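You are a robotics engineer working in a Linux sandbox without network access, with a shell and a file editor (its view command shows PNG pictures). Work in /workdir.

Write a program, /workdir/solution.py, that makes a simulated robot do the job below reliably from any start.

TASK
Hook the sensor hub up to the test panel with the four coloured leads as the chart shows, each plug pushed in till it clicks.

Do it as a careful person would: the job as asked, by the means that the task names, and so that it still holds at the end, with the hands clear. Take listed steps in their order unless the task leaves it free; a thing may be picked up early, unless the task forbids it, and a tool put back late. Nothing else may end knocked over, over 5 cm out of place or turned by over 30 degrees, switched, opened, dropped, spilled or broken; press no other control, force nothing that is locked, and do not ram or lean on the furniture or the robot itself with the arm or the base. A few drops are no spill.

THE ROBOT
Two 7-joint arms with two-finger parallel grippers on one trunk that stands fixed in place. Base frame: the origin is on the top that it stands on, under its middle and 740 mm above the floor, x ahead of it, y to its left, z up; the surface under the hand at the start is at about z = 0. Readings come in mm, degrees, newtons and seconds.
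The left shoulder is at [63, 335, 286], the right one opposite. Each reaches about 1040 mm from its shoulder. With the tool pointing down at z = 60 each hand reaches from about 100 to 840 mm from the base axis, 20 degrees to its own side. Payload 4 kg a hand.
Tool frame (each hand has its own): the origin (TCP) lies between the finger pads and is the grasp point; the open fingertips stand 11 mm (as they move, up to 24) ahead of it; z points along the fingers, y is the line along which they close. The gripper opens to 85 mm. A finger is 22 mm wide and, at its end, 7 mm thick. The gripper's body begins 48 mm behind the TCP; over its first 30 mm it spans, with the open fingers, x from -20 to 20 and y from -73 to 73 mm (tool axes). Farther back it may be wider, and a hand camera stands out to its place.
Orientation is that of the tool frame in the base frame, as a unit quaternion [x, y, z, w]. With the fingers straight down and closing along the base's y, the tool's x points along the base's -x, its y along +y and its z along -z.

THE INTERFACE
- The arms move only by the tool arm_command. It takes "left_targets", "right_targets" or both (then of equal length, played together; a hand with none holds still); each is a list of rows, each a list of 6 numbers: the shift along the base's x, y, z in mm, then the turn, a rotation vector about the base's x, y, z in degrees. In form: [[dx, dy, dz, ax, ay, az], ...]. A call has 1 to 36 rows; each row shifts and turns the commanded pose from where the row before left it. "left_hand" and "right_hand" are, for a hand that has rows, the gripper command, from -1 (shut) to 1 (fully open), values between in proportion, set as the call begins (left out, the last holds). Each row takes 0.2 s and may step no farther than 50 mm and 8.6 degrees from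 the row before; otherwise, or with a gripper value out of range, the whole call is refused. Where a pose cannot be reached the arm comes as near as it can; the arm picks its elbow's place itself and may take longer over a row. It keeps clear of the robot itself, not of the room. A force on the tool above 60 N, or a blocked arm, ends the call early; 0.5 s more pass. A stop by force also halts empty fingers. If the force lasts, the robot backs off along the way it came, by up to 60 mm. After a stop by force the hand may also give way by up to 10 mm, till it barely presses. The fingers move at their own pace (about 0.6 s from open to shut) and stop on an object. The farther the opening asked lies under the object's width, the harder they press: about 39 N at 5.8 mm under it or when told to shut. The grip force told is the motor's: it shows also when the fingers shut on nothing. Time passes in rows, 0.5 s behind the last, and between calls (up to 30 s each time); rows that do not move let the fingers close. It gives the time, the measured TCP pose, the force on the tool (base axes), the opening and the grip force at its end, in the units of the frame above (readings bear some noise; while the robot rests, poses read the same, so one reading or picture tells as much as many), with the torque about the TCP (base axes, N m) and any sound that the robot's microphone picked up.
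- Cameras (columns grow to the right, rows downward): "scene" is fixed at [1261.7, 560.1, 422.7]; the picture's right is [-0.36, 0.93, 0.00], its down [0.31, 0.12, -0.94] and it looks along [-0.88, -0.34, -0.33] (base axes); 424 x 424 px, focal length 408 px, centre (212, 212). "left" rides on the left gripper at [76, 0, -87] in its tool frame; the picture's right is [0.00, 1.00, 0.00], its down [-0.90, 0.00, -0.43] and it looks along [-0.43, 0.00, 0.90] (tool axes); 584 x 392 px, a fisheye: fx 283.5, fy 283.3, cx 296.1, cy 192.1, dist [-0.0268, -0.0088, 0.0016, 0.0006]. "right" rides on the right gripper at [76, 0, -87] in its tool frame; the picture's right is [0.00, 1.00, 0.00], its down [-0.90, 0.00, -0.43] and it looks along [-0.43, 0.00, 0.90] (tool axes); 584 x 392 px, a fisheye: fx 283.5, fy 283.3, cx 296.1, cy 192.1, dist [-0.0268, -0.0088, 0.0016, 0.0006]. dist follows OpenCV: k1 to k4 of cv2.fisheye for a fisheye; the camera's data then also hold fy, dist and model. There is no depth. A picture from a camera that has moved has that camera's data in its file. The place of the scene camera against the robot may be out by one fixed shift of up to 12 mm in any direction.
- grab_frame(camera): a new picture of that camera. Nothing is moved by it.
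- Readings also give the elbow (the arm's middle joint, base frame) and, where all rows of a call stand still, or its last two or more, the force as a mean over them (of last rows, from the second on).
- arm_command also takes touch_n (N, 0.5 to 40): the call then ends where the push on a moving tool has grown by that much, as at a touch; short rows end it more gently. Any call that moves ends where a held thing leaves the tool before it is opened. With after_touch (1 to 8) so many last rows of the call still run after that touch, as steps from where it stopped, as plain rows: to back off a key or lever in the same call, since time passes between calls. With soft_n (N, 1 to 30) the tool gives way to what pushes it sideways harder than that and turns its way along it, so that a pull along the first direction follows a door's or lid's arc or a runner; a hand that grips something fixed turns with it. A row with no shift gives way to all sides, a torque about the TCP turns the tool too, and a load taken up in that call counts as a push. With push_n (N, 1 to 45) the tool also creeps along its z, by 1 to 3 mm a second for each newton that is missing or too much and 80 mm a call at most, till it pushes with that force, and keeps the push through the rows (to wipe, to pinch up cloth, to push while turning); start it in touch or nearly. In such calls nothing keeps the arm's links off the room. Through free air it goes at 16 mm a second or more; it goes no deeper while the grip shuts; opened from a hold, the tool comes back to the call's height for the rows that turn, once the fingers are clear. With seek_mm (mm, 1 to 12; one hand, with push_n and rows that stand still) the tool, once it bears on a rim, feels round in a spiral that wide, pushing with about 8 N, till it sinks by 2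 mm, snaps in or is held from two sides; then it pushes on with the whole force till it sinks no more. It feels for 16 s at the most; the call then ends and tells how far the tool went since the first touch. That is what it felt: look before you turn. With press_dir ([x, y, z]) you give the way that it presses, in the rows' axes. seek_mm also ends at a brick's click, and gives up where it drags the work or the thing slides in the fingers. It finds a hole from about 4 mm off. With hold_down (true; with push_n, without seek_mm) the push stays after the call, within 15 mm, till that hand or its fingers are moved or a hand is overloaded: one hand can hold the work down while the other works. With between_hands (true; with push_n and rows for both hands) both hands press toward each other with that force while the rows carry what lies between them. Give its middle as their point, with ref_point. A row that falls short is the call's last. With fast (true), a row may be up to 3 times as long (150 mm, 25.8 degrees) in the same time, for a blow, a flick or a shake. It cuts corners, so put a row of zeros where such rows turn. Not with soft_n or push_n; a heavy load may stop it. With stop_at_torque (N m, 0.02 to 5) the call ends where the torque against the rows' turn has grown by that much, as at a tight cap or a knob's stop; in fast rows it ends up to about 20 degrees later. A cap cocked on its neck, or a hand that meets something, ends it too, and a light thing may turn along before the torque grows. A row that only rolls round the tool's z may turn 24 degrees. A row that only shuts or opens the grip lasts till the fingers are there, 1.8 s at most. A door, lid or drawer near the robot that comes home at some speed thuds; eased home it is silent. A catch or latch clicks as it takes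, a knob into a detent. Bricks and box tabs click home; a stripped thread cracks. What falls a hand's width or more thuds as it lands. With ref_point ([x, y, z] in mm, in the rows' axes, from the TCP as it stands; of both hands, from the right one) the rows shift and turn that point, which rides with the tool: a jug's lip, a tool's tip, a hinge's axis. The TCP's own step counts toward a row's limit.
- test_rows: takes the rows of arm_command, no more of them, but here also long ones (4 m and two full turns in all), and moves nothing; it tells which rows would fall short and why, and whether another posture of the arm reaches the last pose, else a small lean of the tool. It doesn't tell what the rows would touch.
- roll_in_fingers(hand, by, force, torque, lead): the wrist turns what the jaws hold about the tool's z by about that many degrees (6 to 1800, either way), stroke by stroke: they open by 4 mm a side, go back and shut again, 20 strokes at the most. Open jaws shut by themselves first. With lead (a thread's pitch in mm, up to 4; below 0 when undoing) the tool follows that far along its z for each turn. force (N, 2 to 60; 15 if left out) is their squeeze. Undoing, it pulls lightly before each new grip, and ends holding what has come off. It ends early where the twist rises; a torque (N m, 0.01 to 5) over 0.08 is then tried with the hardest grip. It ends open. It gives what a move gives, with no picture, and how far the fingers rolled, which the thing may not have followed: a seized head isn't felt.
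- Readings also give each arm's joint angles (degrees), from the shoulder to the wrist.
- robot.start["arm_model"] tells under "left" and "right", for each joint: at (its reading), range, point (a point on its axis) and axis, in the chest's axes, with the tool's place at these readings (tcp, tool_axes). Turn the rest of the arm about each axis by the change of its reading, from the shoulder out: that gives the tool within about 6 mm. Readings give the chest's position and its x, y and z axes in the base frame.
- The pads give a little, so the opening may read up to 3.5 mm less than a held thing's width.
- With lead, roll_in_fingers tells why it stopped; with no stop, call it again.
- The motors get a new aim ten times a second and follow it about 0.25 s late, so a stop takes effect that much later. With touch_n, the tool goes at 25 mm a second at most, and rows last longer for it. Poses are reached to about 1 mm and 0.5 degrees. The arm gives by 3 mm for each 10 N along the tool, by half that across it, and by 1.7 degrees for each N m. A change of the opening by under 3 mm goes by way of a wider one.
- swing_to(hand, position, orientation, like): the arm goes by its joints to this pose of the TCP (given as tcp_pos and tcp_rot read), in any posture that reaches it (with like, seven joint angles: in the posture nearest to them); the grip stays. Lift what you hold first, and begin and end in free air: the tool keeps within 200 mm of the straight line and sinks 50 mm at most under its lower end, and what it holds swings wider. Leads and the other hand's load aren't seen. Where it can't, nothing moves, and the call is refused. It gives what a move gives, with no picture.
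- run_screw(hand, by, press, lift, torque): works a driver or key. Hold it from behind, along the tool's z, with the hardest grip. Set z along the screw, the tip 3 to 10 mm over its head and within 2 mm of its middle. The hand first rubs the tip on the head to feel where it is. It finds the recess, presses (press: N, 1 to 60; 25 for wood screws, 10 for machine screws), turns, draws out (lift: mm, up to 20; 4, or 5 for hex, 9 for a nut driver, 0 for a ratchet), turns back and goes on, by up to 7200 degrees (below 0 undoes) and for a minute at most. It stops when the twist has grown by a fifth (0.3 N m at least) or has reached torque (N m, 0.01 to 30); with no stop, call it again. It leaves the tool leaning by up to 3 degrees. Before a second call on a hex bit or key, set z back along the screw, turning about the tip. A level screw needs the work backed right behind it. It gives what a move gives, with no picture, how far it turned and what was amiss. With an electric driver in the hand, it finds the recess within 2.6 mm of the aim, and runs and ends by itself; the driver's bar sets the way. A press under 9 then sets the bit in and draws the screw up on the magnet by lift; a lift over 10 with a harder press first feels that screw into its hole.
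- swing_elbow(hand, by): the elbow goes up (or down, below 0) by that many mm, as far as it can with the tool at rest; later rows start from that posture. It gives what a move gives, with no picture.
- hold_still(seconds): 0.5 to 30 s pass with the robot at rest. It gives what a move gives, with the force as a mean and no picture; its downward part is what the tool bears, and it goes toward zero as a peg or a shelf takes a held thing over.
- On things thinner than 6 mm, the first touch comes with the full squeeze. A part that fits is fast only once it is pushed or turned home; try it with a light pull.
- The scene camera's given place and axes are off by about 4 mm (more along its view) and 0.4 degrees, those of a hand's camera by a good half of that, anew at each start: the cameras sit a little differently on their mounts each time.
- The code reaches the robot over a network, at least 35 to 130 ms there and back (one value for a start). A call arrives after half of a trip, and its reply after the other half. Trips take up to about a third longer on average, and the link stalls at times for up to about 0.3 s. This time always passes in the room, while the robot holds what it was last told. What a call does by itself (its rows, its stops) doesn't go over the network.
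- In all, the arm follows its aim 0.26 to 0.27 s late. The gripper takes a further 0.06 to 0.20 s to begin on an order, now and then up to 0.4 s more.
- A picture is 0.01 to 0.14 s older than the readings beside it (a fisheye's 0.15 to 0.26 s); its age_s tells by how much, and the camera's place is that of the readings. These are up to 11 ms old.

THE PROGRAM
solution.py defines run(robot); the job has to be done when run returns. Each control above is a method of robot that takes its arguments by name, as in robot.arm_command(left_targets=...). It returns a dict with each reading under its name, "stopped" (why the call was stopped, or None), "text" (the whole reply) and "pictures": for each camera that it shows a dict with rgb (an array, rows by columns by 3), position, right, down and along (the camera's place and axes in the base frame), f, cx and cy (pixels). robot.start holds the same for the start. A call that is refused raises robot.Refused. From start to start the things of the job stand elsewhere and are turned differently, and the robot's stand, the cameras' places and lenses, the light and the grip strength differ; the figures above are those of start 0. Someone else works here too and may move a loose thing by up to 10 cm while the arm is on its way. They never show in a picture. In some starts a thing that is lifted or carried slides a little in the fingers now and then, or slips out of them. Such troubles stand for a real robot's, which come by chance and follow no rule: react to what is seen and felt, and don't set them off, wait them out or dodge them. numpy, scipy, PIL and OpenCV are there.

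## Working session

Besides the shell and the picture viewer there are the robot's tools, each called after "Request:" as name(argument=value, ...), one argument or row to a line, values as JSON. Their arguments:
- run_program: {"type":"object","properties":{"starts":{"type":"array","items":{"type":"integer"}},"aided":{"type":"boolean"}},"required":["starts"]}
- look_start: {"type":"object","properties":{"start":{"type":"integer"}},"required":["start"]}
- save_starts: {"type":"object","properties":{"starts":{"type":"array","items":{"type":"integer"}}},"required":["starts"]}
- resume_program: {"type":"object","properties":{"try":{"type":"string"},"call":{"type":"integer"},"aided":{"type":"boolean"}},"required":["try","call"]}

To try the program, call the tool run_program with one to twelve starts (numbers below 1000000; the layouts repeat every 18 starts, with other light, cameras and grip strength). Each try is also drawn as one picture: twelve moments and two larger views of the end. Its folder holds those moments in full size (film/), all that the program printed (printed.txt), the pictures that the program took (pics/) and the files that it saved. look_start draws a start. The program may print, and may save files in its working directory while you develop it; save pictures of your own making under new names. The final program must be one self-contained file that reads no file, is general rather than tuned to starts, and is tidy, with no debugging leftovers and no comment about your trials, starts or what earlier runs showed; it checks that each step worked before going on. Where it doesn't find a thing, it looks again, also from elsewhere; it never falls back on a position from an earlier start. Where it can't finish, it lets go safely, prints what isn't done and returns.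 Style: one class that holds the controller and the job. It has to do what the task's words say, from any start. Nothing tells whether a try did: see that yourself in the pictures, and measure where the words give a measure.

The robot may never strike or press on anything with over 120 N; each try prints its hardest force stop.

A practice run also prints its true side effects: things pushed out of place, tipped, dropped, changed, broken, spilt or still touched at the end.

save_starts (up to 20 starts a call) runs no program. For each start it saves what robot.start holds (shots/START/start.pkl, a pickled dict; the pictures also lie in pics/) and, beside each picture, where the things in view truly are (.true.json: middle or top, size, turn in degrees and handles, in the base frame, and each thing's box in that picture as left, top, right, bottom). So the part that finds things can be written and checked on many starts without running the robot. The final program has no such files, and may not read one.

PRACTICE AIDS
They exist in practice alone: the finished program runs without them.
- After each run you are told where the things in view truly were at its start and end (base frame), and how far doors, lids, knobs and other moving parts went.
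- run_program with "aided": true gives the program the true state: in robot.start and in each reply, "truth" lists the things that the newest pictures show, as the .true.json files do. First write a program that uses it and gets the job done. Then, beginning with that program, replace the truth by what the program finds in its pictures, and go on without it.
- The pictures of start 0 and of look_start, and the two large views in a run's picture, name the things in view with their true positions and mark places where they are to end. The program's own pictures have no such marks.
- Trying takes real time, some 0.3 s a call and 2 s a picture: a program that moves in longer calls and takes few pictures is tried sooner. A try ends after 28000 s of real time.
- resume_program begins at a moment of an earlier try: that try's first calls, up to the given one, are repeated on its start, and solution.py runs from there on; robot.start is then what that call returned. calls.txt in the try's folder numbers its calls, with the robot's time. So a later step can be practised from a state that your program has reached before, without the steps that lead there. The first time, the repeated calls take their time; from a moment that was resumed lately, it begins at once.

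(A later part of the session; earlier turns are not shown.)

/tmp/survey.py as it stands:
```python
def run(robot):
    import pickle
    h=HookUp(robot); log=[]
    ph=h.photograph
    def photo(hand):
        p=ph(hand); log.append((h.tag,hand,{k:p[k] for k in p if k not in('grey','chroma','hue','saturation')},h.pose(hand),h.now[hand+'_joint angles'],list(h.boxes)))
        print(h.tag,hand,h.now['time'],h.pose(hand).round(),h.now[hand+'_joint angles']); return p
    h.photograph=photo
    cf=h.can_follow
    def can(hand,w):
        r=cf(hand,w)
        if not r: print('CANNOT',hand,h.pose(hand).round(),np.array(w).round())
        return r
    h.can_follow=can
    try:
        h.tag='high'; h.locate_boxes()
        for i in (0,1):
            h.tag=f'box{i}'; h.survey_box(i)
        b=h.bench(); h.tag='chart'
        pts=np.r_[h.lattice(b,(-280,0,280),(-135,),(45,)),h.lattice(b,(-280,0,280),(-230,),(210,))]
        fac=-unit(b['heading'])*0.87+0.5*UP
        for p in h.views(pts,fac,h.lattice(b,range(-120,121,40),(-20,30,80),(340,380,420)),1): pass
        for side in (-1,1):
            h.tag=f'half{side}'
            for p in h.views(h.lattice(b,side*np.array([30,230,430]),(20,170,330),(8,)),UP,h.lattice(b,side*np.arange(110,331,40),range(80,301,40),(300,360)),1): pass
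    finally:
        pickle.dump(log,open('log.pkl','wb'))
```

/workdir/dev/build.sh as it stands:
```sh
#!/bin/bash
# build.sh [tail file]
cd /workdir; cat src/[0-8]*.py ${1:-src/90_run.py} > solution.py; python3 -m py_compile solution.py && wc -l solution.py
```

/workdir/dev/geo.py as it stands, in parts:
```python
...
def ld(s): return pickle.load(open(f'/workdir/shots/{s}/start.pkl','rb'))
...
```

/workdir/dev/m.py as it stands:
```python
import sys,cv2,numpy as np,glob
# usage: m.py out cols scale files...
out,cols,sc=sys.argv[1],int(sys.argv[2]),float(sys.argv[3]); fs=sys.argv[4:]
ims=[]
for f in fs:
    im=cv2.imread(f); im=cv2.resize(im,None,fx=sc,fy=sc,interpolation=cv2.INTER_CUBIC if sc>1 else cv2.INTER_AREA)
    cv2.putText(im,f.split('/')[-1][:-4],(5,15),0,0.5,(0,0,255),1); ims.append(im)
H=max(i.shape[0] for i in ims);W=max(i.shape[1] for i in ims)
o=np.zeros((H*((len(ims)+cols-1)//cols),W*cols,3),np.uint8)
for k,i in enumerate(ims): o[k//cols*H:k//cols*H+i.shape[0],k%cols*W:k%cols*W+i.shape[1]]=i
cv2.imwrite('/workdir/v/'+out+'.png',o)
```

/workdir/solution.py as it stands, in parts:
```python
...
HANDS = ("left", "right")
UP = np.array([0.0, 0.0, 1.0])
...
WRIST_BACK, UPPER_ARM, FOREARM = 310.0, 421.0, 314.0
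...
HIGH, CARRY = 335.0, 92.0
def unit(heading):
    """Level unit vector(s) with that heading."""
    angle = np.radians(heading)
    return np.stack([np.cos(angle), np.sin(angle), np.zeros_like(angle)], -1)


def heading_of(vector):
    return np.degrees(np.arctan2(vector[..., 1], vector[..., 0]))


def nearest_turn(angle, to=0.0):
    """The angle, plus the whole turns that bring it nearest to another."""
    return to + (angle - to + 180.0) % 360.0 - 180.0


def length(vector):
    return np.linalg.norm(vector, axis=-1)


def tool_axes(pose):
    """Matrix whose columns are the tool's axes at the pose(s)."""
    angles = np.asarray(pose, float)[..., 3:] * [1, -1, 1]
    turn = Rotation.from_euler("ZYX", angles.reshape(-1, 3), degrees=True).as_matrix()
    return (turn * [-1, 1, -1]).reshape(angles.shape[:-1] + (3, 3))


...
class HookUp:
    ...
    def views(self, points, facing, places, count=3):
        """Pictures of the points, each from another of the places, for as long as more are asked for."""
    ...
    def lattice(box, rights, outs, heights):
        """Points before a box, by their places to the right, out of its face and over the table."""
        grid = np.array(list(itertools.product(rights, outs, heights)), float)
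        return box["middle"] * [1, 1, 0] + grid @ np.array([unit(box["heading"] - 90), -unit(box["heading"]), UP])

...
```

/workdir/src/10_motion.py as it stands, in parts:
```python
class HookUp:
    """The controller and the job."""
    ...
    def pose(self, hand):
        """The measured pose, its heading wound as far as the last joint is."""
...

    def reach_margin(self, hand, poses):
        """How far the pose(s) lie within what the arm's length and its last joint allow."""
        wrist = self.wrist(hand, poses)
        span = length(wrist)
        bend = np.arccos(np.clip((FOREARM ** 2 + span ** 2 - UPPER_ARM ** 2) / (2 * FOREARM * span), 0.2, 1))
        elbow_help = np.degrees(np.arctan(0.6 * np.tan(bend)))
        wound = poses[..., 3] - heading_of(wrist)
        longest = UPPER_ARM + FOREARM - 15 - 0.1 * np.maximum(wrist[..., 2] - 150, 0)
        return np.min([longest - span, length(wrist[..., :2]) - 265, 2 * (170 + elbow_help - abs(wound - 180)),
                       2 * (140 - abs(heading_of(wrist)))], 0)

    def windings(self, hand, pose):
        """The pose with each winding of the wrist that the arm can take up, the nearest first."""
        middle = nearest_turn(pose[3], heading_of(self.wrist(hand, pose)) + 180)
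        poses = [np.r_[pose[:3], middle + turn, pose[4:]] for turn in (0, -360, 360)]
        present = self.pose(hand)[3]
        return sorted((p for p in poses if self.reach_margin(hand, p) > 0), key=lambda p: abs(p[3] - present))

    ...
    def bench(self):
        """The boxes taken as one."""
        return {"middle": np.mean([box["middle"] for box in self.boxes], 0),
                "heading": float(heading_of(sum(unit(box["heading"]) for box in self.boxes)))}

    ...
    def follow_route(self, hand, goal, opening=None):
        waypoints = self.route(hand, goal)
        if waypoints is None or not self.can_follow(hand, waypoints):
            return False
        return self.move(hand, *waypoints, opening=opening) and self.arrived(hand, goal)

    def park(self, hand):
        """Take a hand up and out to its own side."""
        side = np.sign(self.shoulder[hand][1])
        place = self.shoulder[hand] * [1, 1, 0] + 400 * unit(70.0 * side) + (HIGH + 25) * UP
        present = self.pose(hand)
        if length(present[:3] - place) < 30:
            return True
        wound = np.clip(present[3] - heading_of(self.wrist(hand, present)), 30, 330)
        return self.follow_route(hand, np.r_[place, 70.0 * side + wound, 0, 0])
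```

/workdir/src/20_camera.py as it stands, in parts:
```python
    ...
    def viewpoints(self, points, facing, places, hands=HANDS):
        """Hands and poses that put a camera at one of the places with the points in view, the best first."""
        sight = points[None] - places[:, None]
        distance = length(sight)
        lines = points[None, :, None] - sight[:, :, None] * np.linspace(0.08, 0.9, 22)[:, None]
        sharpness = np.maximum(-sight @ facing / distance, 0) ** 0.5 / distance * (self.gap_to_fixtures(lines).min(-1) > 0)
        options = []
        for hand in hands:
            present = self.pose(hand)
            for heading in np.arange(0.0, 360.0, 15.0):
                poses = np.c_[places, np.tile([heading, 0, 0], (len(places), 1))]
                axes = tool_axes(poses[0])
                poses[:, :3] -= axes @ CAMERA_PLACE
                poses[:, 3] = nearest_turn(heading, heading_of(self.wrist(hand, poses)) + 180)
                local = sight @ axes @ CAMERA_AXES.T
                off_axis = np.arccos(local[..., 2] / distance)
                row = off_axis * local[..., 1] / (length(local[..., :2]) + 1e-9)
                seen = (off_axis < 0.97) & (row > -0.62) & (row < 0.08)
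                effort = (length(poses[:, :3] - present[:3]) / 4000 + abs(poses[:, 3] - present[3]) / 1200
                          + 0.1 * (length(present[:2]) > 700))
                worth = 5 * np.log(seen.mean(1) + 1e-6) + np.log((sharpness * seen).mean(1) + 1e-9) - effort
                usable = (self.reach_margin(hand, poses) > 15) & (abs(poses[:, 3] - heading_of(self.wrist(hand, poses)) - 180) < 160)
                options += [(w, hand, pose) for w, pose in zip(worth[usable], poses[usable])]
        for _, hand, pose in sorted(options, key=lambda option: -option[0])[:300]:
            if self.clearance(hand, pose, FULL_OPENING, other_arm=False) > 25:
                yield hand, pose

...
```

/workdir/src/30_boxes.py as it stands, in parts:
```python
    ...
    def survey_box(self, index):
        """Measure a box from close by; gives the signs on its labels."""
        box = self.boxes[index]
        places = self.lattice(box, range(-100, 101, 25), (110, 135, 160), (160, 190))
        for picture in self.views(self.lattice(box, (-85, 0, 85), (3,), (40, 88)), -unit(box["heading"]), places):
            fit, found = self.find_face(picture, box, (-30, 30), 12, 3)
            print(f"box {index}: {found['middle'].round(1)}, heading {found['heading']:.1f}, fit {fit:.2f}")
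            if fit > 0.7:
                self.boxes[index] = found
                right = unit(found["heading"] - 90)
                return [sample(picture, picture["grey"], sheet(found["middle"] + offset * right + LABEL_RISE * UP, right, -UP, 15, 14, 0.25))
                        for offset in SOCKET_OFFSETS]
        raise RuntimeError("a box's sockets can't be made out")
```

Request:
run_program(
  starts=[24,3,13],
)

```text
start 24: the program ran to its end; ended at 56 s after 37 calls; force stops 0; side effects: none; picture: runs/007_start24/film.png
truly, at the start (base frame, mm): green lead middle [529.0, 196.0, 4.0]; green plug middle [345.0, -7.0, 9.0], turned 48.0 degrees; green plug middle [719.0, 394.0, 8.0], turned 155.0 degrees; yellow lead middle [458.0, 144.0, 4.0]; yellow plug middle [279.0, -70.0, 8.0], turned 145.0 degrees; yellow plug middle [629.0, 365.0, 8.0], turned 144.0 degrees; purple lead middle [437.0, 340.0, 3.0]; purple plug middle [214.0, 181.0, 8.0], turned -116.0 degrees; purple plug middle [663.0, 496.0, 8.0], turned -74.0 degrees; orange lead middle [367.0, 237.0, 4.0]; orange plug middle [174.0, 33.0, 8.0], turned -123.0 degrees; orange plug middle [558.0, 441.0, 8.0], turned 51.0 degrees; hook-up chart middle [240.0, 559.0, 133.0], turned 40.0 degrees
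truly, at the end (base frame, mm): green lead middle [529.0, 196.0, 4.0]; green plug middle [345.0, -7.0, 9.0], turned 48.0 degrees; green plug middle [719.0, 394.0, 8.0], turned 155.0 degrees; yellow lead middle [458.0, 144.0, 4.0]; yellow plug middle [279.0, -70.0, 8.0], turned 145.0 degrees; yellow plug middle [629.0, 365.0, 8.0], turned 144.0 degrees; purple lead middle [437.0, 340.0, 3.0]; purple plug middle [214.0, 181.0, 8.0], turned -116.0 degrees; purple plug middle [663.0, 496.0, 8.0], turned -74.0 degrees; orange lead middle [367.0, 237.0, 4.0]; orange plug middle [174.0, 33.0, 8.0], turned -123.0 degrees; orange plug middle [558.0, 441.0, 8.0], turned 51.0 degrees; hook-up chart middle [240.0, 559.0, 133.0], turned 40.0 degrees
high right 10.1 [304.  72. 323. 195.  -0.  -0.] [78.3, 23.3, 30.9, 76.6, -11.9, 83.3, -33.0]
faces fit by 0.70 and 0.85
box0 right 15.6 [222. 148. 102. 195.  -0.  -0.] [86.2, 40.1, 24.5, 92.0, -19.8, 52.1, -39.5]
box 0: [216.4 245.6  52. ], heading 135.2, fit 0.71
box1 right 19.4 [353. 252. 105. 210.   0.   0.] [71.1, 58.0, 21.0, 51.5, -18.2, 73.4, -24.3]
box 1: [392.5 421.4  52. ], heading 134.4, fit 0.38
box1 right 22.7 [418. 256. 102. 225.   0.  -0.] [63.1, 64.2, 17.2, 37.2, -16.0, 80.1, -7.7]
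box 1: [391.7 421.9  52. ], heading 134.7, fit 0.52
box1 left 40.9 [488. 331.  74. 240.   0.   0.] [5.5, 34.4, 8.5, 108.5, -8.3, 37.7, -52.0]
box 1: [389.6 420.5  52. ], heading 135.3, fit 0.77
solution.py:392: RuntimeWarning: invalid value encountered in arccos
  off_axis = np.arccos(local[..., 2] / distance)
chart left 45.1 [332. 398. 332. 180.  -0.  -0.] [-9.4, -3.9, 4.5, 105.6, 0.3, 78.2, 13.7]
half-1 left 50.6 [266. 106. 272. 165.  -0.   0.] [20.5, 3.1, -27.7, 110.6, 1.5, 66.5, -33.9]
half1 left 55.6 [588. 433. 274. 165.  -0.   0.] [-14.2, 33.2, -5.6, 67.1, 3.0, 79.8, 23.9]

start 3: the program ran to its end; ended at 85 s after 46 calls; force stops 0; side effects: none; picture: runs/007_start3/film.png
truly, at the start (base frame, mm): green lead middle [379.0, -421.0, 3.0]; green plug middle [199.0, -214.0, 8.0], turned 44.0 degrees; green plug middle [556.0, -630.0, 8.0], turned 45.0 degrees; yellow lead middle [285.0, -391.0, 3.0]; yellow plug middle [92.0, -188.0, 8.0], turned 48.0 degrees; yellow plug middle [480.0, -592.0, 8.0], turned 54.0 degrees; purple lead middle [449.0, -321.0, 3.0]; purple plug middle [264.0, -119.0, 8.0], turned 114.0 degrees; purple plug middle [632.0, -525.0, 8.0], turned 67.0 degrees; orange lead middle [375.0, -288.0, 3.0]; orange plug middle [189.0, -80.0, 8.0], turned 46.0 degrees; orange plug middle [563.0, -496.0, 8.0], turned 52.0 degrees; hook-up chart middle [540.0, -81.0, 133.0], turned -45.0 degrees
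truly, at the end (base frame, mm): green lead middle [379.0, -421.0, 3.0]; green plug middle [199.0, -214.0, 8.0], turned 44.0 degrees; green plug middle [556.0, -630.0, 8.0], turned 45.0 degrees; yellow lead middle [285.0, -391.0, 3.0]; yellow plug middle [92.0, -188.0, 8.0], turned 48.0 degrees; yellow plug middle [480.0, -592.0, 8.0], turned 54.0 degrees; purple lead middle [449.0, -321.0, 3.0]; purple plug middle [264.0, -119.0, 8.0], turned 114.0 degrees; purple plug middle [632.0, -525.0, 8.0], turned 67.0 degrees; orange lead middle [375.0, -288.0, 3.0]; orange plug middle [189.0, -80.0, 8.0], turned 46.0 degrees; orange plug middle [563.0, -496.0, 8.0], turned 52.0 degrees; hook-up chart middle [540.0, -81.0, 133.0], turned -45.0 degrees
high right 8.7 [ 457. -513.  323.    0.   -0.    0.] [-2.2, 18.8, 32.4, 83.1, -10.1, 81.0, -145.2]
faces fit by 0.87 and 0.86
box0 left 24.8 [ 146. -107.  102.  120.    0.   -0.] [69.1, 34.1, -14.3, 102.9, 11.5, 44.5, -29.2]
box 0: [ 314.7 -146.5   52. ], heading 44.8, fit 0.53
box0 left 28.0 [ 216. -176.  102.  120.   -0.    0.] [64.3, 42.5, -14.0, 85.4, 11.3, 53.4, -21.8]
box 0: [ 315.6 -147.7   52. ], heading 45.2, fit 0.74
box1 left 31.5 [ 319. -283.  104.  120.   -0.   -0.] [62.8, 60.2, -12.7, 46.1, 11.7, 74.5, -12.1]
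box 1: [ 491.6 -323.4   52. ], heading 44.9, fit 0.36
box1 right 40.6 [ 398. -415.   73.  150.   -0.   -0.] [-7.0, 27.8, 9.8, 123.7, -9.5, 29.0, -6.1]
box 1: [ 492.1 -324.    52. ], heading 45.3, fit 0.85
solution.py:392: RuntimeWarning: invalid value encountered in arccos
  off_axis = np.arccos(local[..., 2] / distance)
chart right 56.8 [ 522. -234.  293.   75.    0.    0.] [22.2, 23.3, 16.5, 80.0, -6.8, 77.7, -110.4]
half-1 left 71.7 [ 194. -149.  274.   60.    0.   -0.] [56.4, 30.4, -30.5, 76.2, 15.5, 77.3, 33.2]
half1 right 84.8 [ 443. -464.  273.   15.    0.   -0.] [10.6, 17.2, 39.9, 96.1, -11.7, 70.8, -133.1]

start 13: the program crashed; ended at 47 s after 25 calls; force stops 0; side effects: none; picture: runs/007_start13/film.png
truly, at the start (base frame, mm): green lead middle [337.0, 410.0, 3.0]; green plug middle [497.0, 632.0, 8.0], turned -22.0 degrees; green plug middle [172.0, 191.0, 8.0], turned 3.0 degrees; yellow lead middle [157.0, 324.0, 3.0]; yellow plug middle [316.0, 555.0, 8.0], turned -30.0 degrees; yellow plug middle [0.0, 92.0, 8.0], turned -24.0 degrees; purple lead middle [263.0, 267.0, 3.0]; purple plug middle [441.0, 475.0, 8.0], turned 34.0 degrees; purple plug middle [84.0, 60.0, 8.0], turned -15.0 degrees; orange lead middle [391.0, 301.0, 3.0]; orange plug middle [577.0, 510.0, 8.0], turned -37.0 degrees; orange plug middle [205.0, 92.0, 8.0], turned -31.0 degrees; hook-up chart middle [604.0, 94.0, 133.0], turned -141.0 degrees
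truly, at the end (base frame, mm): green lead middle [337.0, 410.0, 3.0]; green plug middle [497.0, 632.0, 8.0], turned -22.0 degrees; green plug middle [172.0, 191.0, 8.0], turned 3.0 degrees; yellow lead middle [157.0, 324.0, 3.0]; yellow plug middle [316.0, 555.0, 8.0], turned -30.0 degrees; purple lead middle [263.0, 267.0, 3.0]; purple plug middle [441.0, 475.0, 8.0], turned 34.0 degrees; purple plug middle [84.0, 60.0, 8.0], turned -15.0 degrees; orange lead middle [391.0, 301.0, 3.0]; orange plug middle [577.0, 510.0, 8.0], turned -37.0 degrees; orange plug middle [205.0, 92.0, 8.0], turned -31.0 degrees; hook-up chart middle [604.0, 94.0, 133.0], turned -141.0 degrees
high left 11.2 [406. 445. 324. 345.  -0.  -0.] [0.6, 7.8, 22.3, 95.6, -3.0, 77.3, -142.9]
faces fit by 0.88 and 0.88
box0 left 17.9 [391. 327. 103. 255.   0.   0.] [1.6, 22.1, 1.9, 124.7, -1.8, 33.3, -73.3]
box 0: [490.7 323.9  52. ], heading -45.3, fit 0.77
box1 left 26.8 [354. 314. 103.  30.   0.  -0.] [-40.9, 32.3, -59.7, 129.6, 44.1, 41.5, 99.7]
box 1: [314.2 145.7  52. ], heading -45.2, fit 0.38
box1 right 42.6 [144. 105. 103. 240.   0.  -0.] [83.0, 32.5, 6.2, 104.0, -5.1, 43.7, -14.4]
box 1: [309.1 144.8  52. ], heading -44.9, fit 0.39
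box1 right 46.5 [214. 176. 103. 240.   0.  -0.] [76.1, 41.4, 5.6, 85.6, -4.9, 53.3, -8.7]
box 1: [311.1 146.6  52. ], heading -45.0, fit 0.68
Traceback (most recent call last):
  File "solution.py", line 544, in run
    h.tag=f'box{i}'; h.survey_box(i)
                     ~~~~~~~~~~~~^^^
  File "solution.py", line 524, in survey_box
    raise RuntimeError("a box's sockets can't be made out")
RuntimeError: a box's sockets can't be made out
```

```bash
cd /workdir; python3 dev/m.py z 4 0.75 $(ls runs/007_start24/pics/*.png | tail -8) $(ls runs/007_start3/pics/*.png | tail -8)
```

```text
(no output)
```

View /workdir/v/z.png

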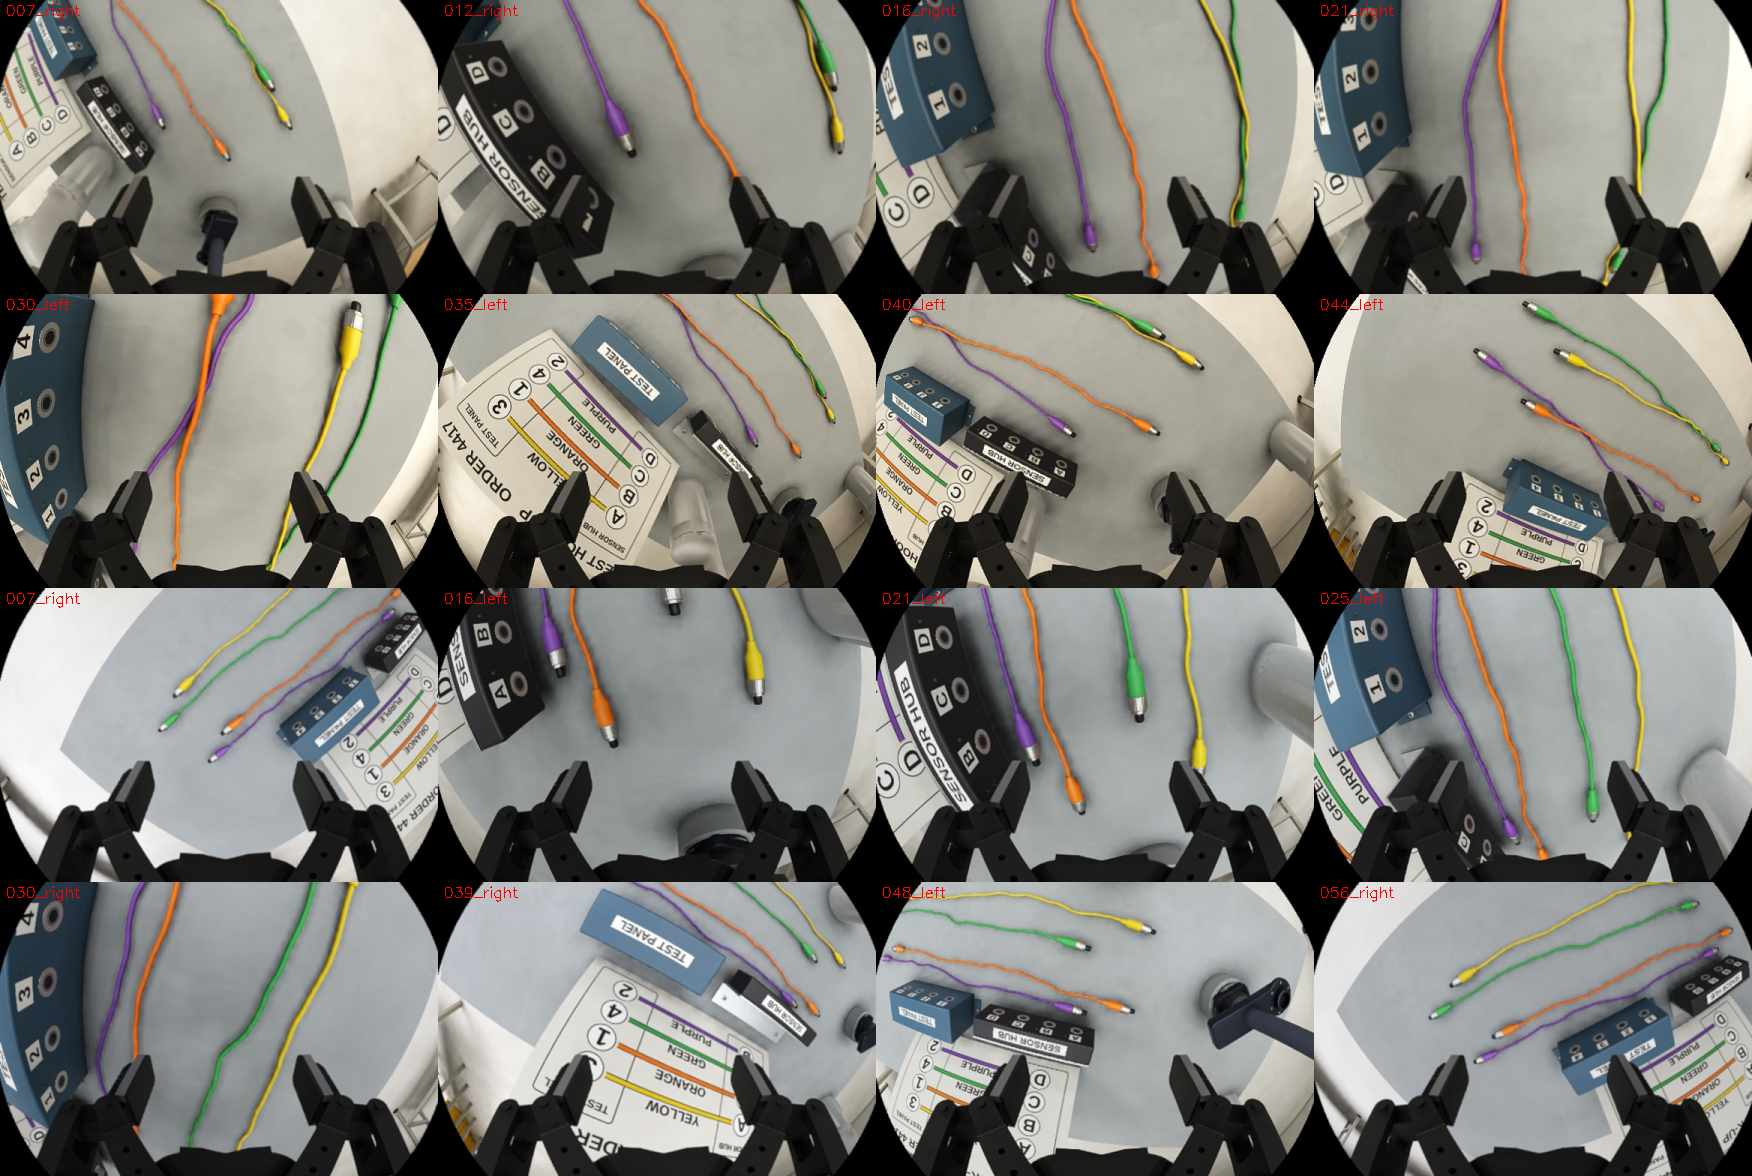

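```bash
cd /workdir/src; python3 - <<'E'
import re
s=open('10_motion.py').read()
a=s.index('    def reach_margin'); b=s.index('    def windings')
s=s[:a]+'''    def reach_margin(self, hand, poses, elbow_share=0.6):
        """How far the pose(s) lie within what the arm's length and its wrist allow with the elbow up."""
        wrist, axes = self.wrist(hand, poses), tool_axes(poses)
        span, bearing = length(wrist), heading_of(wrist)
        bend = np.arccos(np.clip((FOREARM ** 2 + span ** 2 - UPPER_ARM ** 2) / (2 * FOREARM * span), -1, 1))
        slope = (np.arcsin(wrist[..., 2] / span) - bend)[..., None]
        forearm = np.cos(slope) * unit(bearing) + np.sin(slope) * UP
        under = np.sin(slope) * unit(bearing) - np.cos(slope) * UP
        hinge = np.cross(forearm, axes[..., 2])
        wound = nearest_turn(np.degrees(np.arctan2(-(hinge * axes[..., 0]).sum(-1) * -1, (hinge * axes[..., 1]).sum(-1))),
                             poses[..., 3] - bearing)
        elbow_help = np.degrees(np.arctan(elbow_share * np.tan(np.minimum(bend, 1.3))))
        return np.min([UPPER_ARM + FOREARM - 15 - span, length(wrist[..., :2]) - 265, 2 * (140 - abs(bearing)),
                       2 * (170 + elbow_help - abs(wound - 180)), 300 * ((under * axes[..., 2]).sum(-1) - 0.12),
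                       300 * ((forearm * axes[..., 2]).sum(-1) + 0.36)], 0)

'''.replace("-(hinge * axes[..., 0]).sum(-1) * -1","(hinge * axes[..., 0]).sum(-1)")+s[b:]
open('10_motion.py','w').write(s)
s=open('20_camera.py').read()
s=s.replace('''            for heading in np.arange(0.0, 360.0, 15.0):
                poses = np.c_[places, np.tile([heading, 0, 0], (len(places), 1))]''','''            for heading, pitch in itertools.product(np.arange(0.0, 360.0, 15.0), (0.0, 20.0, 35.0)):
                poses = np.c_[places, np.tile([heading, pitch, 0], (len(places), 1))]''')
s=s.replace("np.arccos(local[..., 2] / distance)","np.arctan2(length(local[..., :2]), local[..., 2])")
s=s.replace("(off_axis < 0.97) & (row > -0.62) & (row < 0.08)","(off_axis < 0.95) & (row > -0.62) & (row < 0.08) & (sharpness > 0)")
s=s.replace("+ 0.1 * (length(present[:2]) > 700))","+ pitch / 300 + 0.25 * self.parked(hand))")
s=s.replace("worth = 5 * np.log(seen.mean(1) + 1e-6) + np.log((sharpness * seen).mean(1) + 1e-9) - effort","worth = np.log(np.where(seen, sharpness, 1e-8)).mean(1) - effort")
s=s.replace("usable = (self.reach_margin(hand, poses) > 15) & (abs(poses[:, 3] - heading_of(self.wrist(hand, poses)) - 180) < 160)","usable = self.reach_margin(hand, poses, elbow_share=0.0) > 20")
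open('20_camera.py','w').write(s)
s=open('10_motion.py').read()
a=s.index('    def park(')
s=s[:a]+'''    def parking_place(self, hand):
        return self.shoulder[hand] * [1, 1, 0] + 400 * unit(70.0 * np.sign(self.shoulder[hand][1])) + (HIGH + 25) * UP

    def parked(self, hand):
        return length(self.now[hand + "_tcp_pos"] - self.parking_place(hand)) < 30

    def park(self, hand):
        """Take a hand up and out to its own side."""
        if self.parked(hand):
            return True
        present, goal = self.pose(hand), np.r_[self.parking_place(hand), 0, 0, 0]
        goal[3] = heading_of(self.wrist(hand, goal)) + np.clip(present[3] - heading_of(self.wrist(hand, present)), 30, 330)
        return self.follow_route(hand, goal)

'''
open('10_motion.py','w').write(s)
E
sed -i 's/(110, 135, 160), (160, 190))/(130, 155, 180), (150, 180, 210))/' 30_boxes.py
sed -i 's/h.lattice(b,range(-120,121,40),(-20,30,80),(340,380,420))/h.lattice(b,range(-160,161,40),(20,70,120,170),(290,340,390))/' /tmp/survey.py
sed -i "s/^        print(h.tag,hand.*/        open('log.txt','a').write(f\"{h.tag} {hand} {h.now['time']} {h.pose(hand).round()} {h.now[hand+'_joint angles']}\\\\n\"); return p/" /tmp/survey.py
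../dev/build.sh /tmp/survey.py; cd ../dev; python3 - <<'E'
import sys; sys.path.insert(0,'/workdir')
from solution import *
import geo
class R: pass
r=R(); r.start=geo.ld(0); h=HookUp(r)
for hd in range(-60,421,40): print(hd,h.reach_margin('left',np.array([500.,330,50,hd,0,0])).round(),h.reach_margin('left',np.array([500.,330,50,hd,30,0])).round(),end=' | ')
print(tool_axes([0,0,0,0,30,0]).round(2))
E
```

```text
562 solution.py
-60 136.0 -339.0 | -20 123.0 -276.0 | 20 43.0 -119.0 | 60 -37.0 38.0 | 100 136.0 173.0 | 140 136.0 151.0 | 180 136.0 124.0 | 220 136.0 151.0 | 260 136.0 173.0 | 300 -37.0 38.0 | 340 43.0 -119.0 | 380 123.0 -276.0 | 420 136.0 -339.0 | [[-0.87 -0.    0.5 ]
 [-0.    1.    0.  ]
 [-0.5   0.   -0.87]]
```

Request:
run_program(
  starts=[13,20,26,4,5,27],
)

```text
start 13: the program crashed; ended at 6 s after 2 calls; force stops 0; side effects: none; picture: runs/008_start13/film.png
truly, at the start (base frame, mm): green lead middle [337.0, 410.0, 3.0]; green plug middle [497.0, 632.0, 8.0], turned -22.0 degrees; green plug middle [172.0, 191.0, 8.0], turned 3.0 degrees; yellow lead middle [157.0, 324.0, 3.0]; yellow plug middle [316.0, 555.0, 8.0], turned -30.0 degrees; yellow plug middle [0.0, 92.0, 8.0], turned -24.0 degrees; purple lead middle [263.0, 267.0, 3.0]; purple plug middle [441.0, 475.0, 8.0], turned 34.0 degrees; purple plug middle [84.0, 60.0, 8.0], turned -15.0 degrees; orange lead middle [391.0, 301.0, 3.0]; orange plug middle [577.0, 510.0, 8.0], turned -37.0 degrees; orange plug middle [205.0, 92.0, 8.0], turned -31.0 degrees; hook-up chart middle [604.0, 94.0, 133.0], turned -141.0 degrees
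truly, at the end (base frame, mm): green lead middle [337.0, 410.0, 3.0]; green plug middle [497.0, 632.0, 8.0], turned -22.0 degrees; green plug middle [172.0, 191.0, 8.0], turned 3.0 degrees; yellow lead middle [157.0, 324.0, 3.0]; yellow plug middle [316.0, 555.0, 8.0], turned -30.0 degrees; yellow plug middle [0.0, 92.0, 8.0], turned -24.0 degrees; purple lead middle [263.0, 267.0, 3.0]; purple plug middle [441.0, 475.0, 8.0], turned 34.0 degrees; purple plug middle [84.0, 60.0, 8.0], turned -15.0 degrees; orange lead middle [391.0, 301.0, 3.0]; orange plug middle [577.0, 510.0, 8.0], turned -37.0 degrees; orange plug middle [205.0, 92.0, 8.0], turned -31.0 degrees
Traceback (most recent call last):
  File "solution.py", line 551, in run
    h.tag='high'; h.locate_boxes()
                  ~~~~~~~~~~~~~~^^
  File "solution.py", line 519, in locate_boxes
    raise RuntimeError("the sockets are nowhere to be seen")
RuntimeError: the sockets are nowhere to be seen

start 20: the program crashed; ended at 6 s after 2 calls; force stops 0; side effects: none; picture: runs/008_start20/film.png
truly, at the start (base frame, mm): green lead middle [202.0, -300.0, 4.0]; green plug middle [42.0, -79.0, 8.0], turned -144.0 degrees; green plug middle [354.0, -526.0, 8.0], turned 41.0 degrees; yellow lead middle [266.0, -383.0, 3.0]; yellow plug middle [71.0, -184.0, 8.0], turned 34.0 degrees; yellow plug middle [464.0, -580.0, 8.0], turned -121.0 degrees; purple lead middle [395.0, -355.0, 3.0]; purple plug middle [221.0, -143.0, 8.0], turned 110.0 degrees; purple plug middle [567.0, -568.0, 8.0], turned 64.0 degrees; orange lead middle [350.0, -236.0, 3.0]; orange plug middle [192.0, -5.0, 8.0], turned 39.0 degrees; orange plug middle [509.0, -466.0, 8.0], turned 45.0 degrees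; hook-up chart middle [601.0, -76.0, 133.0], turned -41.0 degrees
truly, at the end (base frame, mm): green lead middle [202.0, -300.0, 4.0]; green plug middle [42.0, -79.0, 8.0], turned -144.0 degrees; green plug middle [354.0, -526.0, 8.0], turned 41.0 degrees; yellow lead middle [266.0, -383.0, 3.0]; yellow plug middle [71.0, -184.0, 8.0], turned 34.0 degrees; yellow plug middle [464.0, -580.0, 8.0], turned -121.0 degrees; purple lead middle [395.0, -355.0, 3.0]; purple plug middle [221.0, -143.0, 8.0], turned 110.0 degrees; purple plug middle [567.0, -568.0, 8.0], turned 64.0 degrees; orange lead middle [350.0, -236.0, 3.0]; orange plug middle [192.0, -5.0, 8.0], turned 39.0 degrees; orange plug middle [509.0, -466.0, 8.0], turned 45.0 degrees
Traceback (most recent call last):
  File "solution.py", line 551, in run
    h.tag='high'; h.locate_boxes()
                  ~~~~~~~~~~~~~~^^
  File "solution.py", line 519, in locate_boxes
    raise RuntimeError("the sockets are nowhere to be seen")
RuntimeError: the sockets are nowhere to be seen

start 26: the program crashed; ended at 6 s after 2 calls; force stops 0; side effects: none; picture: runs/008_start26/film.png
truly, at the start (base frame, mm): green lead middle [538.0, 39.0, 3.0]; green plug middle [367.0, -176.0, 8.0], turned 145.0 degrees; green plug middle [711.0, 251.0, 8.0], turned 146.0 degrees; yellow lead middle [561.0, 126.0, 3.0]; yellow plug middle [359.0, -68.0, 8.0], turned 138.0 degrees; yellow plug middle [762.0, 321.0, 8.0], turned 144.0 degrees; purple lead middle [519.0, 256.0, 3.0]; purple plug middle [343.0, 46.0, 8.0], turned -149.0 degrees; purple plug middle [696.0, 465.0, 8.0], turned 165.0 degrees; orange lead middle [364.0, 210.0, 3.0]; orange plug middle [153.0, 25.0, 8.0], turned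 136.0 degrees; orange plug middle [573.0, 396.0, 8.0], turned 142.0 degrees; hook-up chart middle [307.0, 497.0, 133.0], turned 38.0 degrees
truly, at the end (base frame, mm): green lead middle [538.0, 39.0, 3.0]; green plug middle [367.0, -176.0, 8.0], turned 145.0 degrees; green plug middle [711.0, 251.0, 8.0], turned 146.0 degrees; yellow lead middle [561.0, 126.0, 3.0]; yellow plug middle [359.0, -68.0, 8.0], turned 138.0 degrees; yellow plug middle [762.0, 321.0, 8.0], turned 144.0 degrees; purple lead middle [519.0, 256.0, 3.0]; purple plug middle [343.0, 46.0, 8.0], turned -149.0 degrees; purple plug middle [696.0, 465.0, 8.0], turned 165.0 degrees; orange lead middle [364.0, 210.0, 3.0]; orange plug middle [153.0, 25.0, 8.0], turned 136.0 degrees; orange plug middle [573.0, 396.0, 8.0], turned 142.0 degrees; hook-up chart middle [307.0, 497.0, 133.0], turned 38.0 degrees
Traceback (most recent call last):
  File "solution.py", line 551, in run
    h.tag='high'; h.locate_boxes()
                  ~~~~~~~~~~~~~~^^
  File "solution.py", line 519, in locate_boxes
    raise RuntimeError("the sockets are nowhere to be seen")
RuntimeError: the sockets are nowhere to be seen

start 4: the program crashed; ended at 6 s after 2 calls; force stops 0; side effects: none; picture: runs/008_start4/film.png
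truly, at the start (base frame, mm): green lead middle [344.0, -482.0, 3.0]; green plug middle [138.0, -301.0, 8.0], turned 52.0 degrees; green plug middle [548.0, -665.0, 8.0], turned 53.0 degrees; yellow lead middle [224.0, -297.0, 3.0]; yellow plug middle [4.0, -123.0, 8.0], turned 56.0 degrees; yellow plug middle [444.0, -471.0, 8.0], turned 62.0 degrees; purple lead middle [282.0, -221.0, 4.0]; purple plug middle [77.0, -39.0, 8.0], turned -148.0 degrees; purple plug middle [494.0, -392.0, 8.0], turned -34.0 degrees; orange lead middle [387.0, -300.0, 3.0]; orange plug middle [216.0, -79.0, 8.0], turned 56.0 degrees; orange plug middle [559.0, -521.0, 8.0], turned 158.0 degrees; hook-up chart middle [596.0, -111.0, 133.0], turned -37.0 degrees
truly, at the end (base frame, mm): green lead middle [344.0, -482.0, 3.0]; green plug middle [138.0, -301.0, 8.0], turned 52.0 degrees; green plug middle [548.0, -665.0, 8.0], turned 53.0 degrees; yellow lead middle [224.0, -297.0, 3.0]; yellow plug middle [4.0, -123.0, 8.0], turned 56.0 degrees; yellow plug middle [444.0, -471.0, 8.0], turned 62.0 degrees; purple lead middle [282.0, -221.0, 4.0]; purple plug middle [77.0, -39.0, 8.0], turned -148.0 degrees; purple plug middle [494.0, -392.0, 8.0], turned -34.0 degrees; orange lead middle [387.0, -300.0, 3.0]; orange plug middle [216.0, -79.0, 8.0], turned 56.0 degrees; orange plug middle [559.0, -521.0, 8.0], turned 158.0 degrees
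Traceback (most recent call last):
  File "solution.py", line 551, in run
    h.tag='high'; h.locate_boxes()
                  ~~~~~~~~~~~~~~^^
  File "solution.py", line 519, in locate_boxes
    raise RuntimeError("the sockets are nowhere to be seen")
RuntimeError: the sockets are nowhere to be seen

start 5: the program crashed; ended at 6 s after 2 calls; force stops 0; side effects: none; picture: runs/008_start5/film.png
truly, at the start (base frame, mm): green lead middle [221.0, 323.0, 4.0]; green plug middle [447.0, 475.0, 8.0], turned -55.0 degrees; green plug middle [-15.0, 184.0, 8.0], turned 123.0 degrees; yellow lead middle [354.0, 430.0, 5.0]; yellow plug middle [566.0, 612.0, 8.0], turned 105.0 degrees; yellow plug middle [141.0, 247.0, 8.0], turned -135.0 degrees; purple lead middle [307.0, 368.0, 4.0]; purple plug middle [492.0, 569.0, 8.0], turned -128.0 degrees; purple plug middle [124.0, 164.0, 8.0], turned -39.0 degrees; orange lead middle [355.0, 290.0, 3.0]; orange plug middle [570.0, 469.0, 8.0], turned -46.0 degrees; orange plug middle [140.0, 110.0, 8.0], turned -40.0 degrees; hook-up chart middle [586.0, 66.0, 133.0], turned -137.0 degrees
truly, at the end (base frame, mm): green lead middle [221.0, 323.0, 4.0]; green plug middle [447.0, 475.0, 8.0], turned -55.0 degrees; green plug middle [-15.0, 184.0, 8.0], turned 123.0 degrees; yellow lead middle [354.0, 430.0, 5.0]; yellow plug middle [566.0, 612.0, 8.0], turned 105.0 degrees; yellow plug middle [141.0, 247.0, 8.0], turned -135.0 degrees; purple lead middle [307.0, 368.0, 4.0]; purple plug middle [492.0, 569.0, 8.0], turned -128.0 degrees; purple plug middle [124.0, 164.0, 8.0], turned -39.0 degrees; orange lead middle [355.0, 290.0, 3.0]; orange plug middle [570.0, 469.0, 8.0], turned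 -46.0 degrees; orange plug middle [140.0, 110.0, 8.0], turned -40.0 degrees
Traceback (most recent call last):
  File "solution.py", line 551, in run
    h.tag='high'; h.locate_boxes()
                  ~~~~~~~~~~~~~~^^
  File "solution.py", line 519, in locate_boxes
    raise RuntimeError("the sockets are nowhere to be seen")
RuntimeError: the sockets are nowhere to be seen

start 27: the program crashed; ended at 6 s after 2 calls; force stops 0; side effects: none; picture: runs/008_start27/film.png
truly, at the start (base frame, mm): green lead middle [198.0, -302.0, 4.0]; green plug middle [-20.0, -136.0, 8.0], turned -115.0 degrees; green plug middle [399.0, -485.0, 8.0], turned 36.0 degrees; yellow lead middle [310.0, -433.0, 3.0]; yellow plug middle [127.0, -227.0, 8.0], turned -104.0 degrees; yellow plug middle [494.0, -643.0, 8.0], turned 28.0 degrees; purple lead middle [427.0, -324.0, 4.0]; purple plug middle [239.0, -127.0, 8.0], turned 41.0 degrees; purple plug middle [600.0, -536.0, 8.0], turned -138.0 degrees; orange lead middle [342.0, -194.0, 3.0]; orange plug middle [177.0, 27.0, 8.0], turned 27.0 degrees; orange plug middle [487.0, -424.0, 8.0], turned -135.0 degrees; hook-up chart middle [611.0, -157.0, 133.0], turned -52.0 degrees
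truly, at the end (base frame, mm): green lead middle [198.0, -302.0, 4.0]; green plug middle [-20.0, -136.0, 8.0], turned -115.0 degrees; green plug middle [399.0, -485.0, 8.0], turned 36.0 degrees; yellow lead middle [310.0, -433.0, 3.0]; yellow plug middle [127.0, -227.0, 8.0], turned -104.0 degrees; yellow plug middle [494.0, -643.0, 8.0], turned 28.0 degrees; purple lead middle [427.0, -324.0, 4.0]; purple plug middle [239.0, -127.0, 8.0], turned 41.0 degrees; purple plug middle [600.0, -536.0, 8.0], turned -138.0 degrees; orange lead middle [342.0, -194.0, 3.0]; orange plug middle [177.0, 27.0, 8.0], turned 27.0 degrees; orange plug middle [487.0, -424.0, 8.0], turned -135.0 degrees
Traceback (most recent call last):
  File "solution.py", line 551, in run
    h.tag='high'; h.locate_boxes()
                  ~~~~~~~~~~~~~~^^
  File "solution.py", line 519, in locate_boxes
    raise RuntimeError("the sockets are nowhere to be seen")
RuntimeError: the sockets are nowhere to be seen
```

```bash
cd /workdir/src; sed -i 's/np.arctan2((hinge \* axes\[..., 0\]).sum(-1), /np.arctan2(-(hinge * axes[..., 0]).sum(-1), /' 10_motion.py; ../dev/build.sh /tmp/survey.py; cd ../dev; cat > fake.py <<'E'
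import sys; sys.path.insert(0,'/workdir')
from solution import *
import geo, copy
class Fake:
    class Refused(Exception): pass
    def __init__(s,n):
        s.start=geo.ld(n); s.now={k:copy.deepcopy(v) for k,v in s.start.items() if k!='pictures'}; s.h=None
    def arm_command(s,**k):
        for hand in HANDS:
            rows=k.get(hand+'_targets')
            if not rows: continue
            assert len(rows)<=36
            for r in rows:
                assert length(np.array(r[:3]))<=50 and length(np.array(r[3:]))<=8.6,r
                s.h.now=s.now; p0=s.h.pose(hand)
                s.now[hand+'_tcp_pos']=list(np.add(s.now[hand+'_tcp_pos'],r[:3]))
                s.now[hand+'_tcp_rot']=list((Rotation.from_rotvec(r[3:],degrees=True)*Rotation.from_quat(s.now[hand+'_tcp_rot'])).as_quat())
                p=s.h.pose(hand); w=s.h.wrist(hand,p)
                s.now[hand+'_joint angles'][6]=(p[3]-heading_of(w)-180)*s.h.wrist_sense[hand]
                s.now[hand+'_elbow']=list(s.h.shoulder[hand]+w*0.5+[0,0,250])
                s.now['time']+=0.2
        s.now['time']+=0.5; return s.now
    def test_rows(s,**k): return {}
    def hold_still(s,seconds): s.now['time']+=1; return s.now
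BOX={'A':[((216.4,245.6),135),((391,421.5),135)],'A2':[((287,175),135),((463,351),135)],'B':[((315.6,-147.7),45),((492,-324),45)],'C':[((490.7,323.9),-45),((313,146),-45)]}
def kind(n): return {0:'A',6:'A',1:'A2',8:'A2',10:'A2',17:'A2',5:'C',13:'C'}.get(n%18,'B')
def boxes(n): return [{'middle':np.array([*m,52.]),'heading':float(h)} for m,h in BOX[kind(n)]]
def make(n):
    r=Fake(n); h=HookUp(r); r.h=h; return h
if __name__=='__main__':
  import time
  for n in (0,1,2,5,12,29):
    h=make(n); t=time.time(); h.photograph=lambda hand:print('  ',hand,h.pose(hand).round(),round(h.now['time']),end='')
    g=boxes(n)[1]; print(n)
    list(h.views(h.lattice(g, range(-330, 331, 110), (3,), (65,)), -unit(g['heading']),h.lattice(g, range(-240, 241, 60), (220, 270, 320), (410,)),1))
    h.boxes=boxes(n)
    for box in h.boxes: list(h.views(h.lattice(box, (-85, 0, 85), (3,), (40, 88)), -unit(box["heading"]), h.lattice(box, range(-100, 101, 25), (130, 155, 180), (150, 180, 210)),1))
    b=h.bench(); pts=np.r_[h.lattice(b,(-280,0,280),(-135,),(45,)),h.lattice(b,(-280,0,280),(-230,),(210,))]
    list(h.views(pts,-unit(b['heading'])*0.87+0.5*UP,h.lattice(b,range(-160,161,40),(20,70,120,170),(290,340,390)),1))
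    print(' cpu',round(time.time()-t))
E
python3 fake.py
```

```text
562 solution.py
0
   left [459. 317. 354. 150.  20.  -0.] 14   left [229. 233. 122. 135.  35.  -0.] 16   left [404. 409. 122. 135.  35.   0.] 19   left [267. 427. 312. 135.  35.   0.] 21 cpu 0
1
   left [526. 241. 354. 120.  20.   0.] 11   left [300. 162. 122. 135.  35.   0.] 14   left [476. 338. 122. 135.  35.   0.] 16   left [310. 328. 312. 135.  35.   0.] 18 cpu 0
2
   right [ 389. -464.  354.   30.   20.    0.] 10   left [ 332. -211.  182.   15.   35.   -0.] 22   right [ 497. -354.  122.   45.   35.    0.] 36   right [ 497. -199.  312.   45.   35.    0.] 38 cpu 1
5
   right [203. 209. 354. 330.  20.  -0.] 5   left [496. 354. 122. 315.  35.  -0.] 18   right [329. 209. 182. 345.  35.  -0.] 31   right [365. 144. 362. 330.  35.  -0.] 33 cpu 1
12
   right [ 352. -427.  354.   60.   20.   -0.] 16   left [ 332. -211.  182.   15.   35.    0.] 29   right [ 497. -354.  122.   45.   35.   -0.] 42   right [ 497. -199.  312.   45.   35.    0.] 45 cpu 1
29
   right [ 396. -542.  354.   30.   20.    0.] 8   left [ 332. -211.  182.   15.   35.    0.] 20   right [ 497. -354.  122.   45.   35.   -0.] 34   right [ 497. -199.  312.   45.   35.   -0.] 36 cpu 1
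```

Request:
run_program(
  starts=[13,20,26],
)

```text
start 13: the program ran to its end; ended at 72 s after 38 calls; force stops 0; side effects: none; picture: runs/009_start13/film.png
truly, at the start (base frame, mm): green lead middle [337.0, 410.0, 3.0]; green plug middle [497.0, 632.0, 8.0], turned -22.0 degrees; green plug middle [172.0, 191.0, 8.0], turned 3.0 degrees; yellow lead middle [157.0, 324.0, 3.0]; yellow plug middle [316.0, 555.0, 8.0], turned -30.0 degrees; yellow plug middle [0.0, 92.0, 8.0], turned -24.0 degrees; purple lead middle [263.0, 267.0, 3.0]; purple plug middle [441.0, 475.0, 8.0], turned 34.0 degrees; purple plug middle [84.0, 60.0, 8.0], turned -15.0 degrees; orange lead middle [391.0, 301.0, 3.0]; orange plug middle [577.0, 510.0, 8.0], turned -37.0 degrees; orange plug middle [205.0, 92.0, 8.0], turned -31.0 degrees; hook-up chart middle [604.0, 94.0, 133.0], turned -141.0 degrees
truly, at the end (base frame, mm): green lead middle [337.0, 410.0, 3.0]; green plug middle [497.0, 632.0, 8.0], turned -22.0 degrees; green plug middle [172.0, 191.0, 8.0], turned 3.0 degrees; yellow lead middle [157.0, 324.0, 3.0]; yellow plug middle [316.0, 555.0, 8.0], turned -30.0 degrees; yellow plug middle [0.0, 92.0, 8.0], turned -24.0 degrees; purple lead middle [263.0, 267.0, 3.0]; purple plug middle [441.0, 475.0, 8.0], turned 34.0 degrees; purple plug middle [84.0, 60.0, 8.0], turned -15.0 degrees; orange lead middle [391.0, 301.0, 3.0]; orange plug middle [577.0, 510.0, 8.0], turned -37.0 degrees; orange plug middle [205.0, 92.0, 8.0], turned -31.0 degrees
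faces fit by 0.87 and 0.84
box 0: [489.9 323.3  52. ], heading -45.1, fit 0.93
box 1: [313.8 142.4  52. ], heading -44.8, fit 0.93

start 20: the program ran to its end; ended at 58 s after 33 calls; force stops 0; side effects: none; picture: runs/009_start20/film.png
truly, at the start (base frame, mm): green lead middle [202.0, -300.0, 4.0]; green plug middle [42.0, -79.0, 8.0], turned -144.0 degrees; green plug middle [354.0, -526.0, 8.0], turned 41.0 degrees; yellow lead middle [266.0, -383.0, 3.0]; yellow plug middle [71.0, -184.0, 8.0], turned 34.0 degrees; yellow plug middle [464.0, -580.0, 8.0], turned -121.0 degrees; purple lead middle [395.0, -355.0, 3.0]; purple plug middle [221.0, -143.0, 8.0], turned 110.0 degrees; purple plug middle [567.0, -568.0, 8.0], turned 64.0 degrees; orange lead middle [350.0, -236.0, 3.0]; orange plug middle [192.0, -5.0, 8.0], turned 39.0 degrees; orange plug middle [509.0, -466.0, 8.0], turned 45.0 degrees; hook-up chart middle [601.0, -76.0, 133.0], turned -41.0 degrees
truly, at the end (base frame, mm): green lead middle [202.0, -300.0, 4.0]; green plug middle [42.0, -79.0, 8.0], turned -144.0 degrees; green plug middle [354.0, -526.0, 8.0], turned 41.0 degrees; yellow lead middle [266.0, -383.0, 3.0]; yellow plug middle [71.0, -184.0, 8.0], turned 34.0 degrees; yellow plug middle [464.0, -580.0, 8.0], turned -121.0 degrees; purple lead middle [395.0, -355.0, 3.0]; purple plug middle [221.0, -143.0, 8.0], turned 110.0 degrees; purple plug middle [567.0, -568.0, 8.0], turned 64.0 degrees; orange lead middle [350.0, -236.0, 3.0]; orange plug middle [192.0, -5.0, 8.0], turned 39.0 degrees; orange plug middle [509.0, -466.0, 8.0], turned 45.0 degrees
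faces fit by 0.87 and 0.86
box 0: [ 311.4 -147.2   52. ], heading 45.2, fit 0.93
box 1: [ 490.7 -321.4   52. ], heading 44.9, fit 0.92

start 26: the program ran to its end; ended at 44 s after 29 calls; force stops 0; side effects: none; picture: runs/009_start26/film.png
truly, at the start (base frame, mm): green lead middle [538.0, 39.0, 3.0]; green plug middle [367.0, -176.0, 8.0], turned 145.0 degrees; green plug middle [711.0, 251.0, 8.0], turned 146.0 degrees; yellow lead middle [561.0, 126.0, 3.0]; yellow plug middle [359.0, -68.0, 8.0], turned 138.0 degrees; yellow plug middle [762.0, 321.0, 8.0], turned 144.0 degrees; purple lead middle [519.0, 256.0, 3.0]; purple plug middle [343.0, 46.0, 8.0], turned -149.0 degrees; purple plug middle [696.0, 465.0, 8.0], turned 165.0 degrees; orange lead middle [364.0, 210.0, 3.0]; orange plug middle [153.0, 25.0, 8.0], turned 136.0 degrees; orange plug middle [573.0, 396.0, 8.0], turned 142.0 degrees; hook-up chart middle [307.0, 497.0, 133.0], turned 38.0 degrees
truly, at the end (base frame, mm): green lead middle [538.0, 39.0, 3.0]; green plug middle [367.0, -176.0, 8.0], turned 145.0 degrees; green plug middle [711.0, 251.0, 8.0], turned 146.0 degrees; yellow lead middle [561.0, 126.0, 3.0]; yellow plug middle [359.0, -68.0, 8.0], turned 138.0 degrees; yellow plug middle [762.0, 321.0, 8.0], turned 144.0 degrees; purple lead middle [519.0, 256.0, 3.0]; purple plug middle [343.0, 46.0, 8.0], turned -149.0 degrees; purple plug middle [696.0, 465.0, 8.0], turned 165.0 degrees; orange lead middle [364.0, 210.0, 3.0]; orange plug middle [153.0, 25.0, 8.0], turned 136.0 degrees; orange plug middle [573.0, 396.0, 8.0], turned 142.0 degrees; hook-up chart middle [307.0, 497.0, 133.0], turned 38.0 degrees
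faces fit by 0.88 and 0.86
box 0: [289.5 172.1  52. ], heading 135.2, fit 0.93
box 1: [466.1 349.   52. ], heading 135.2, fit 0.94
```

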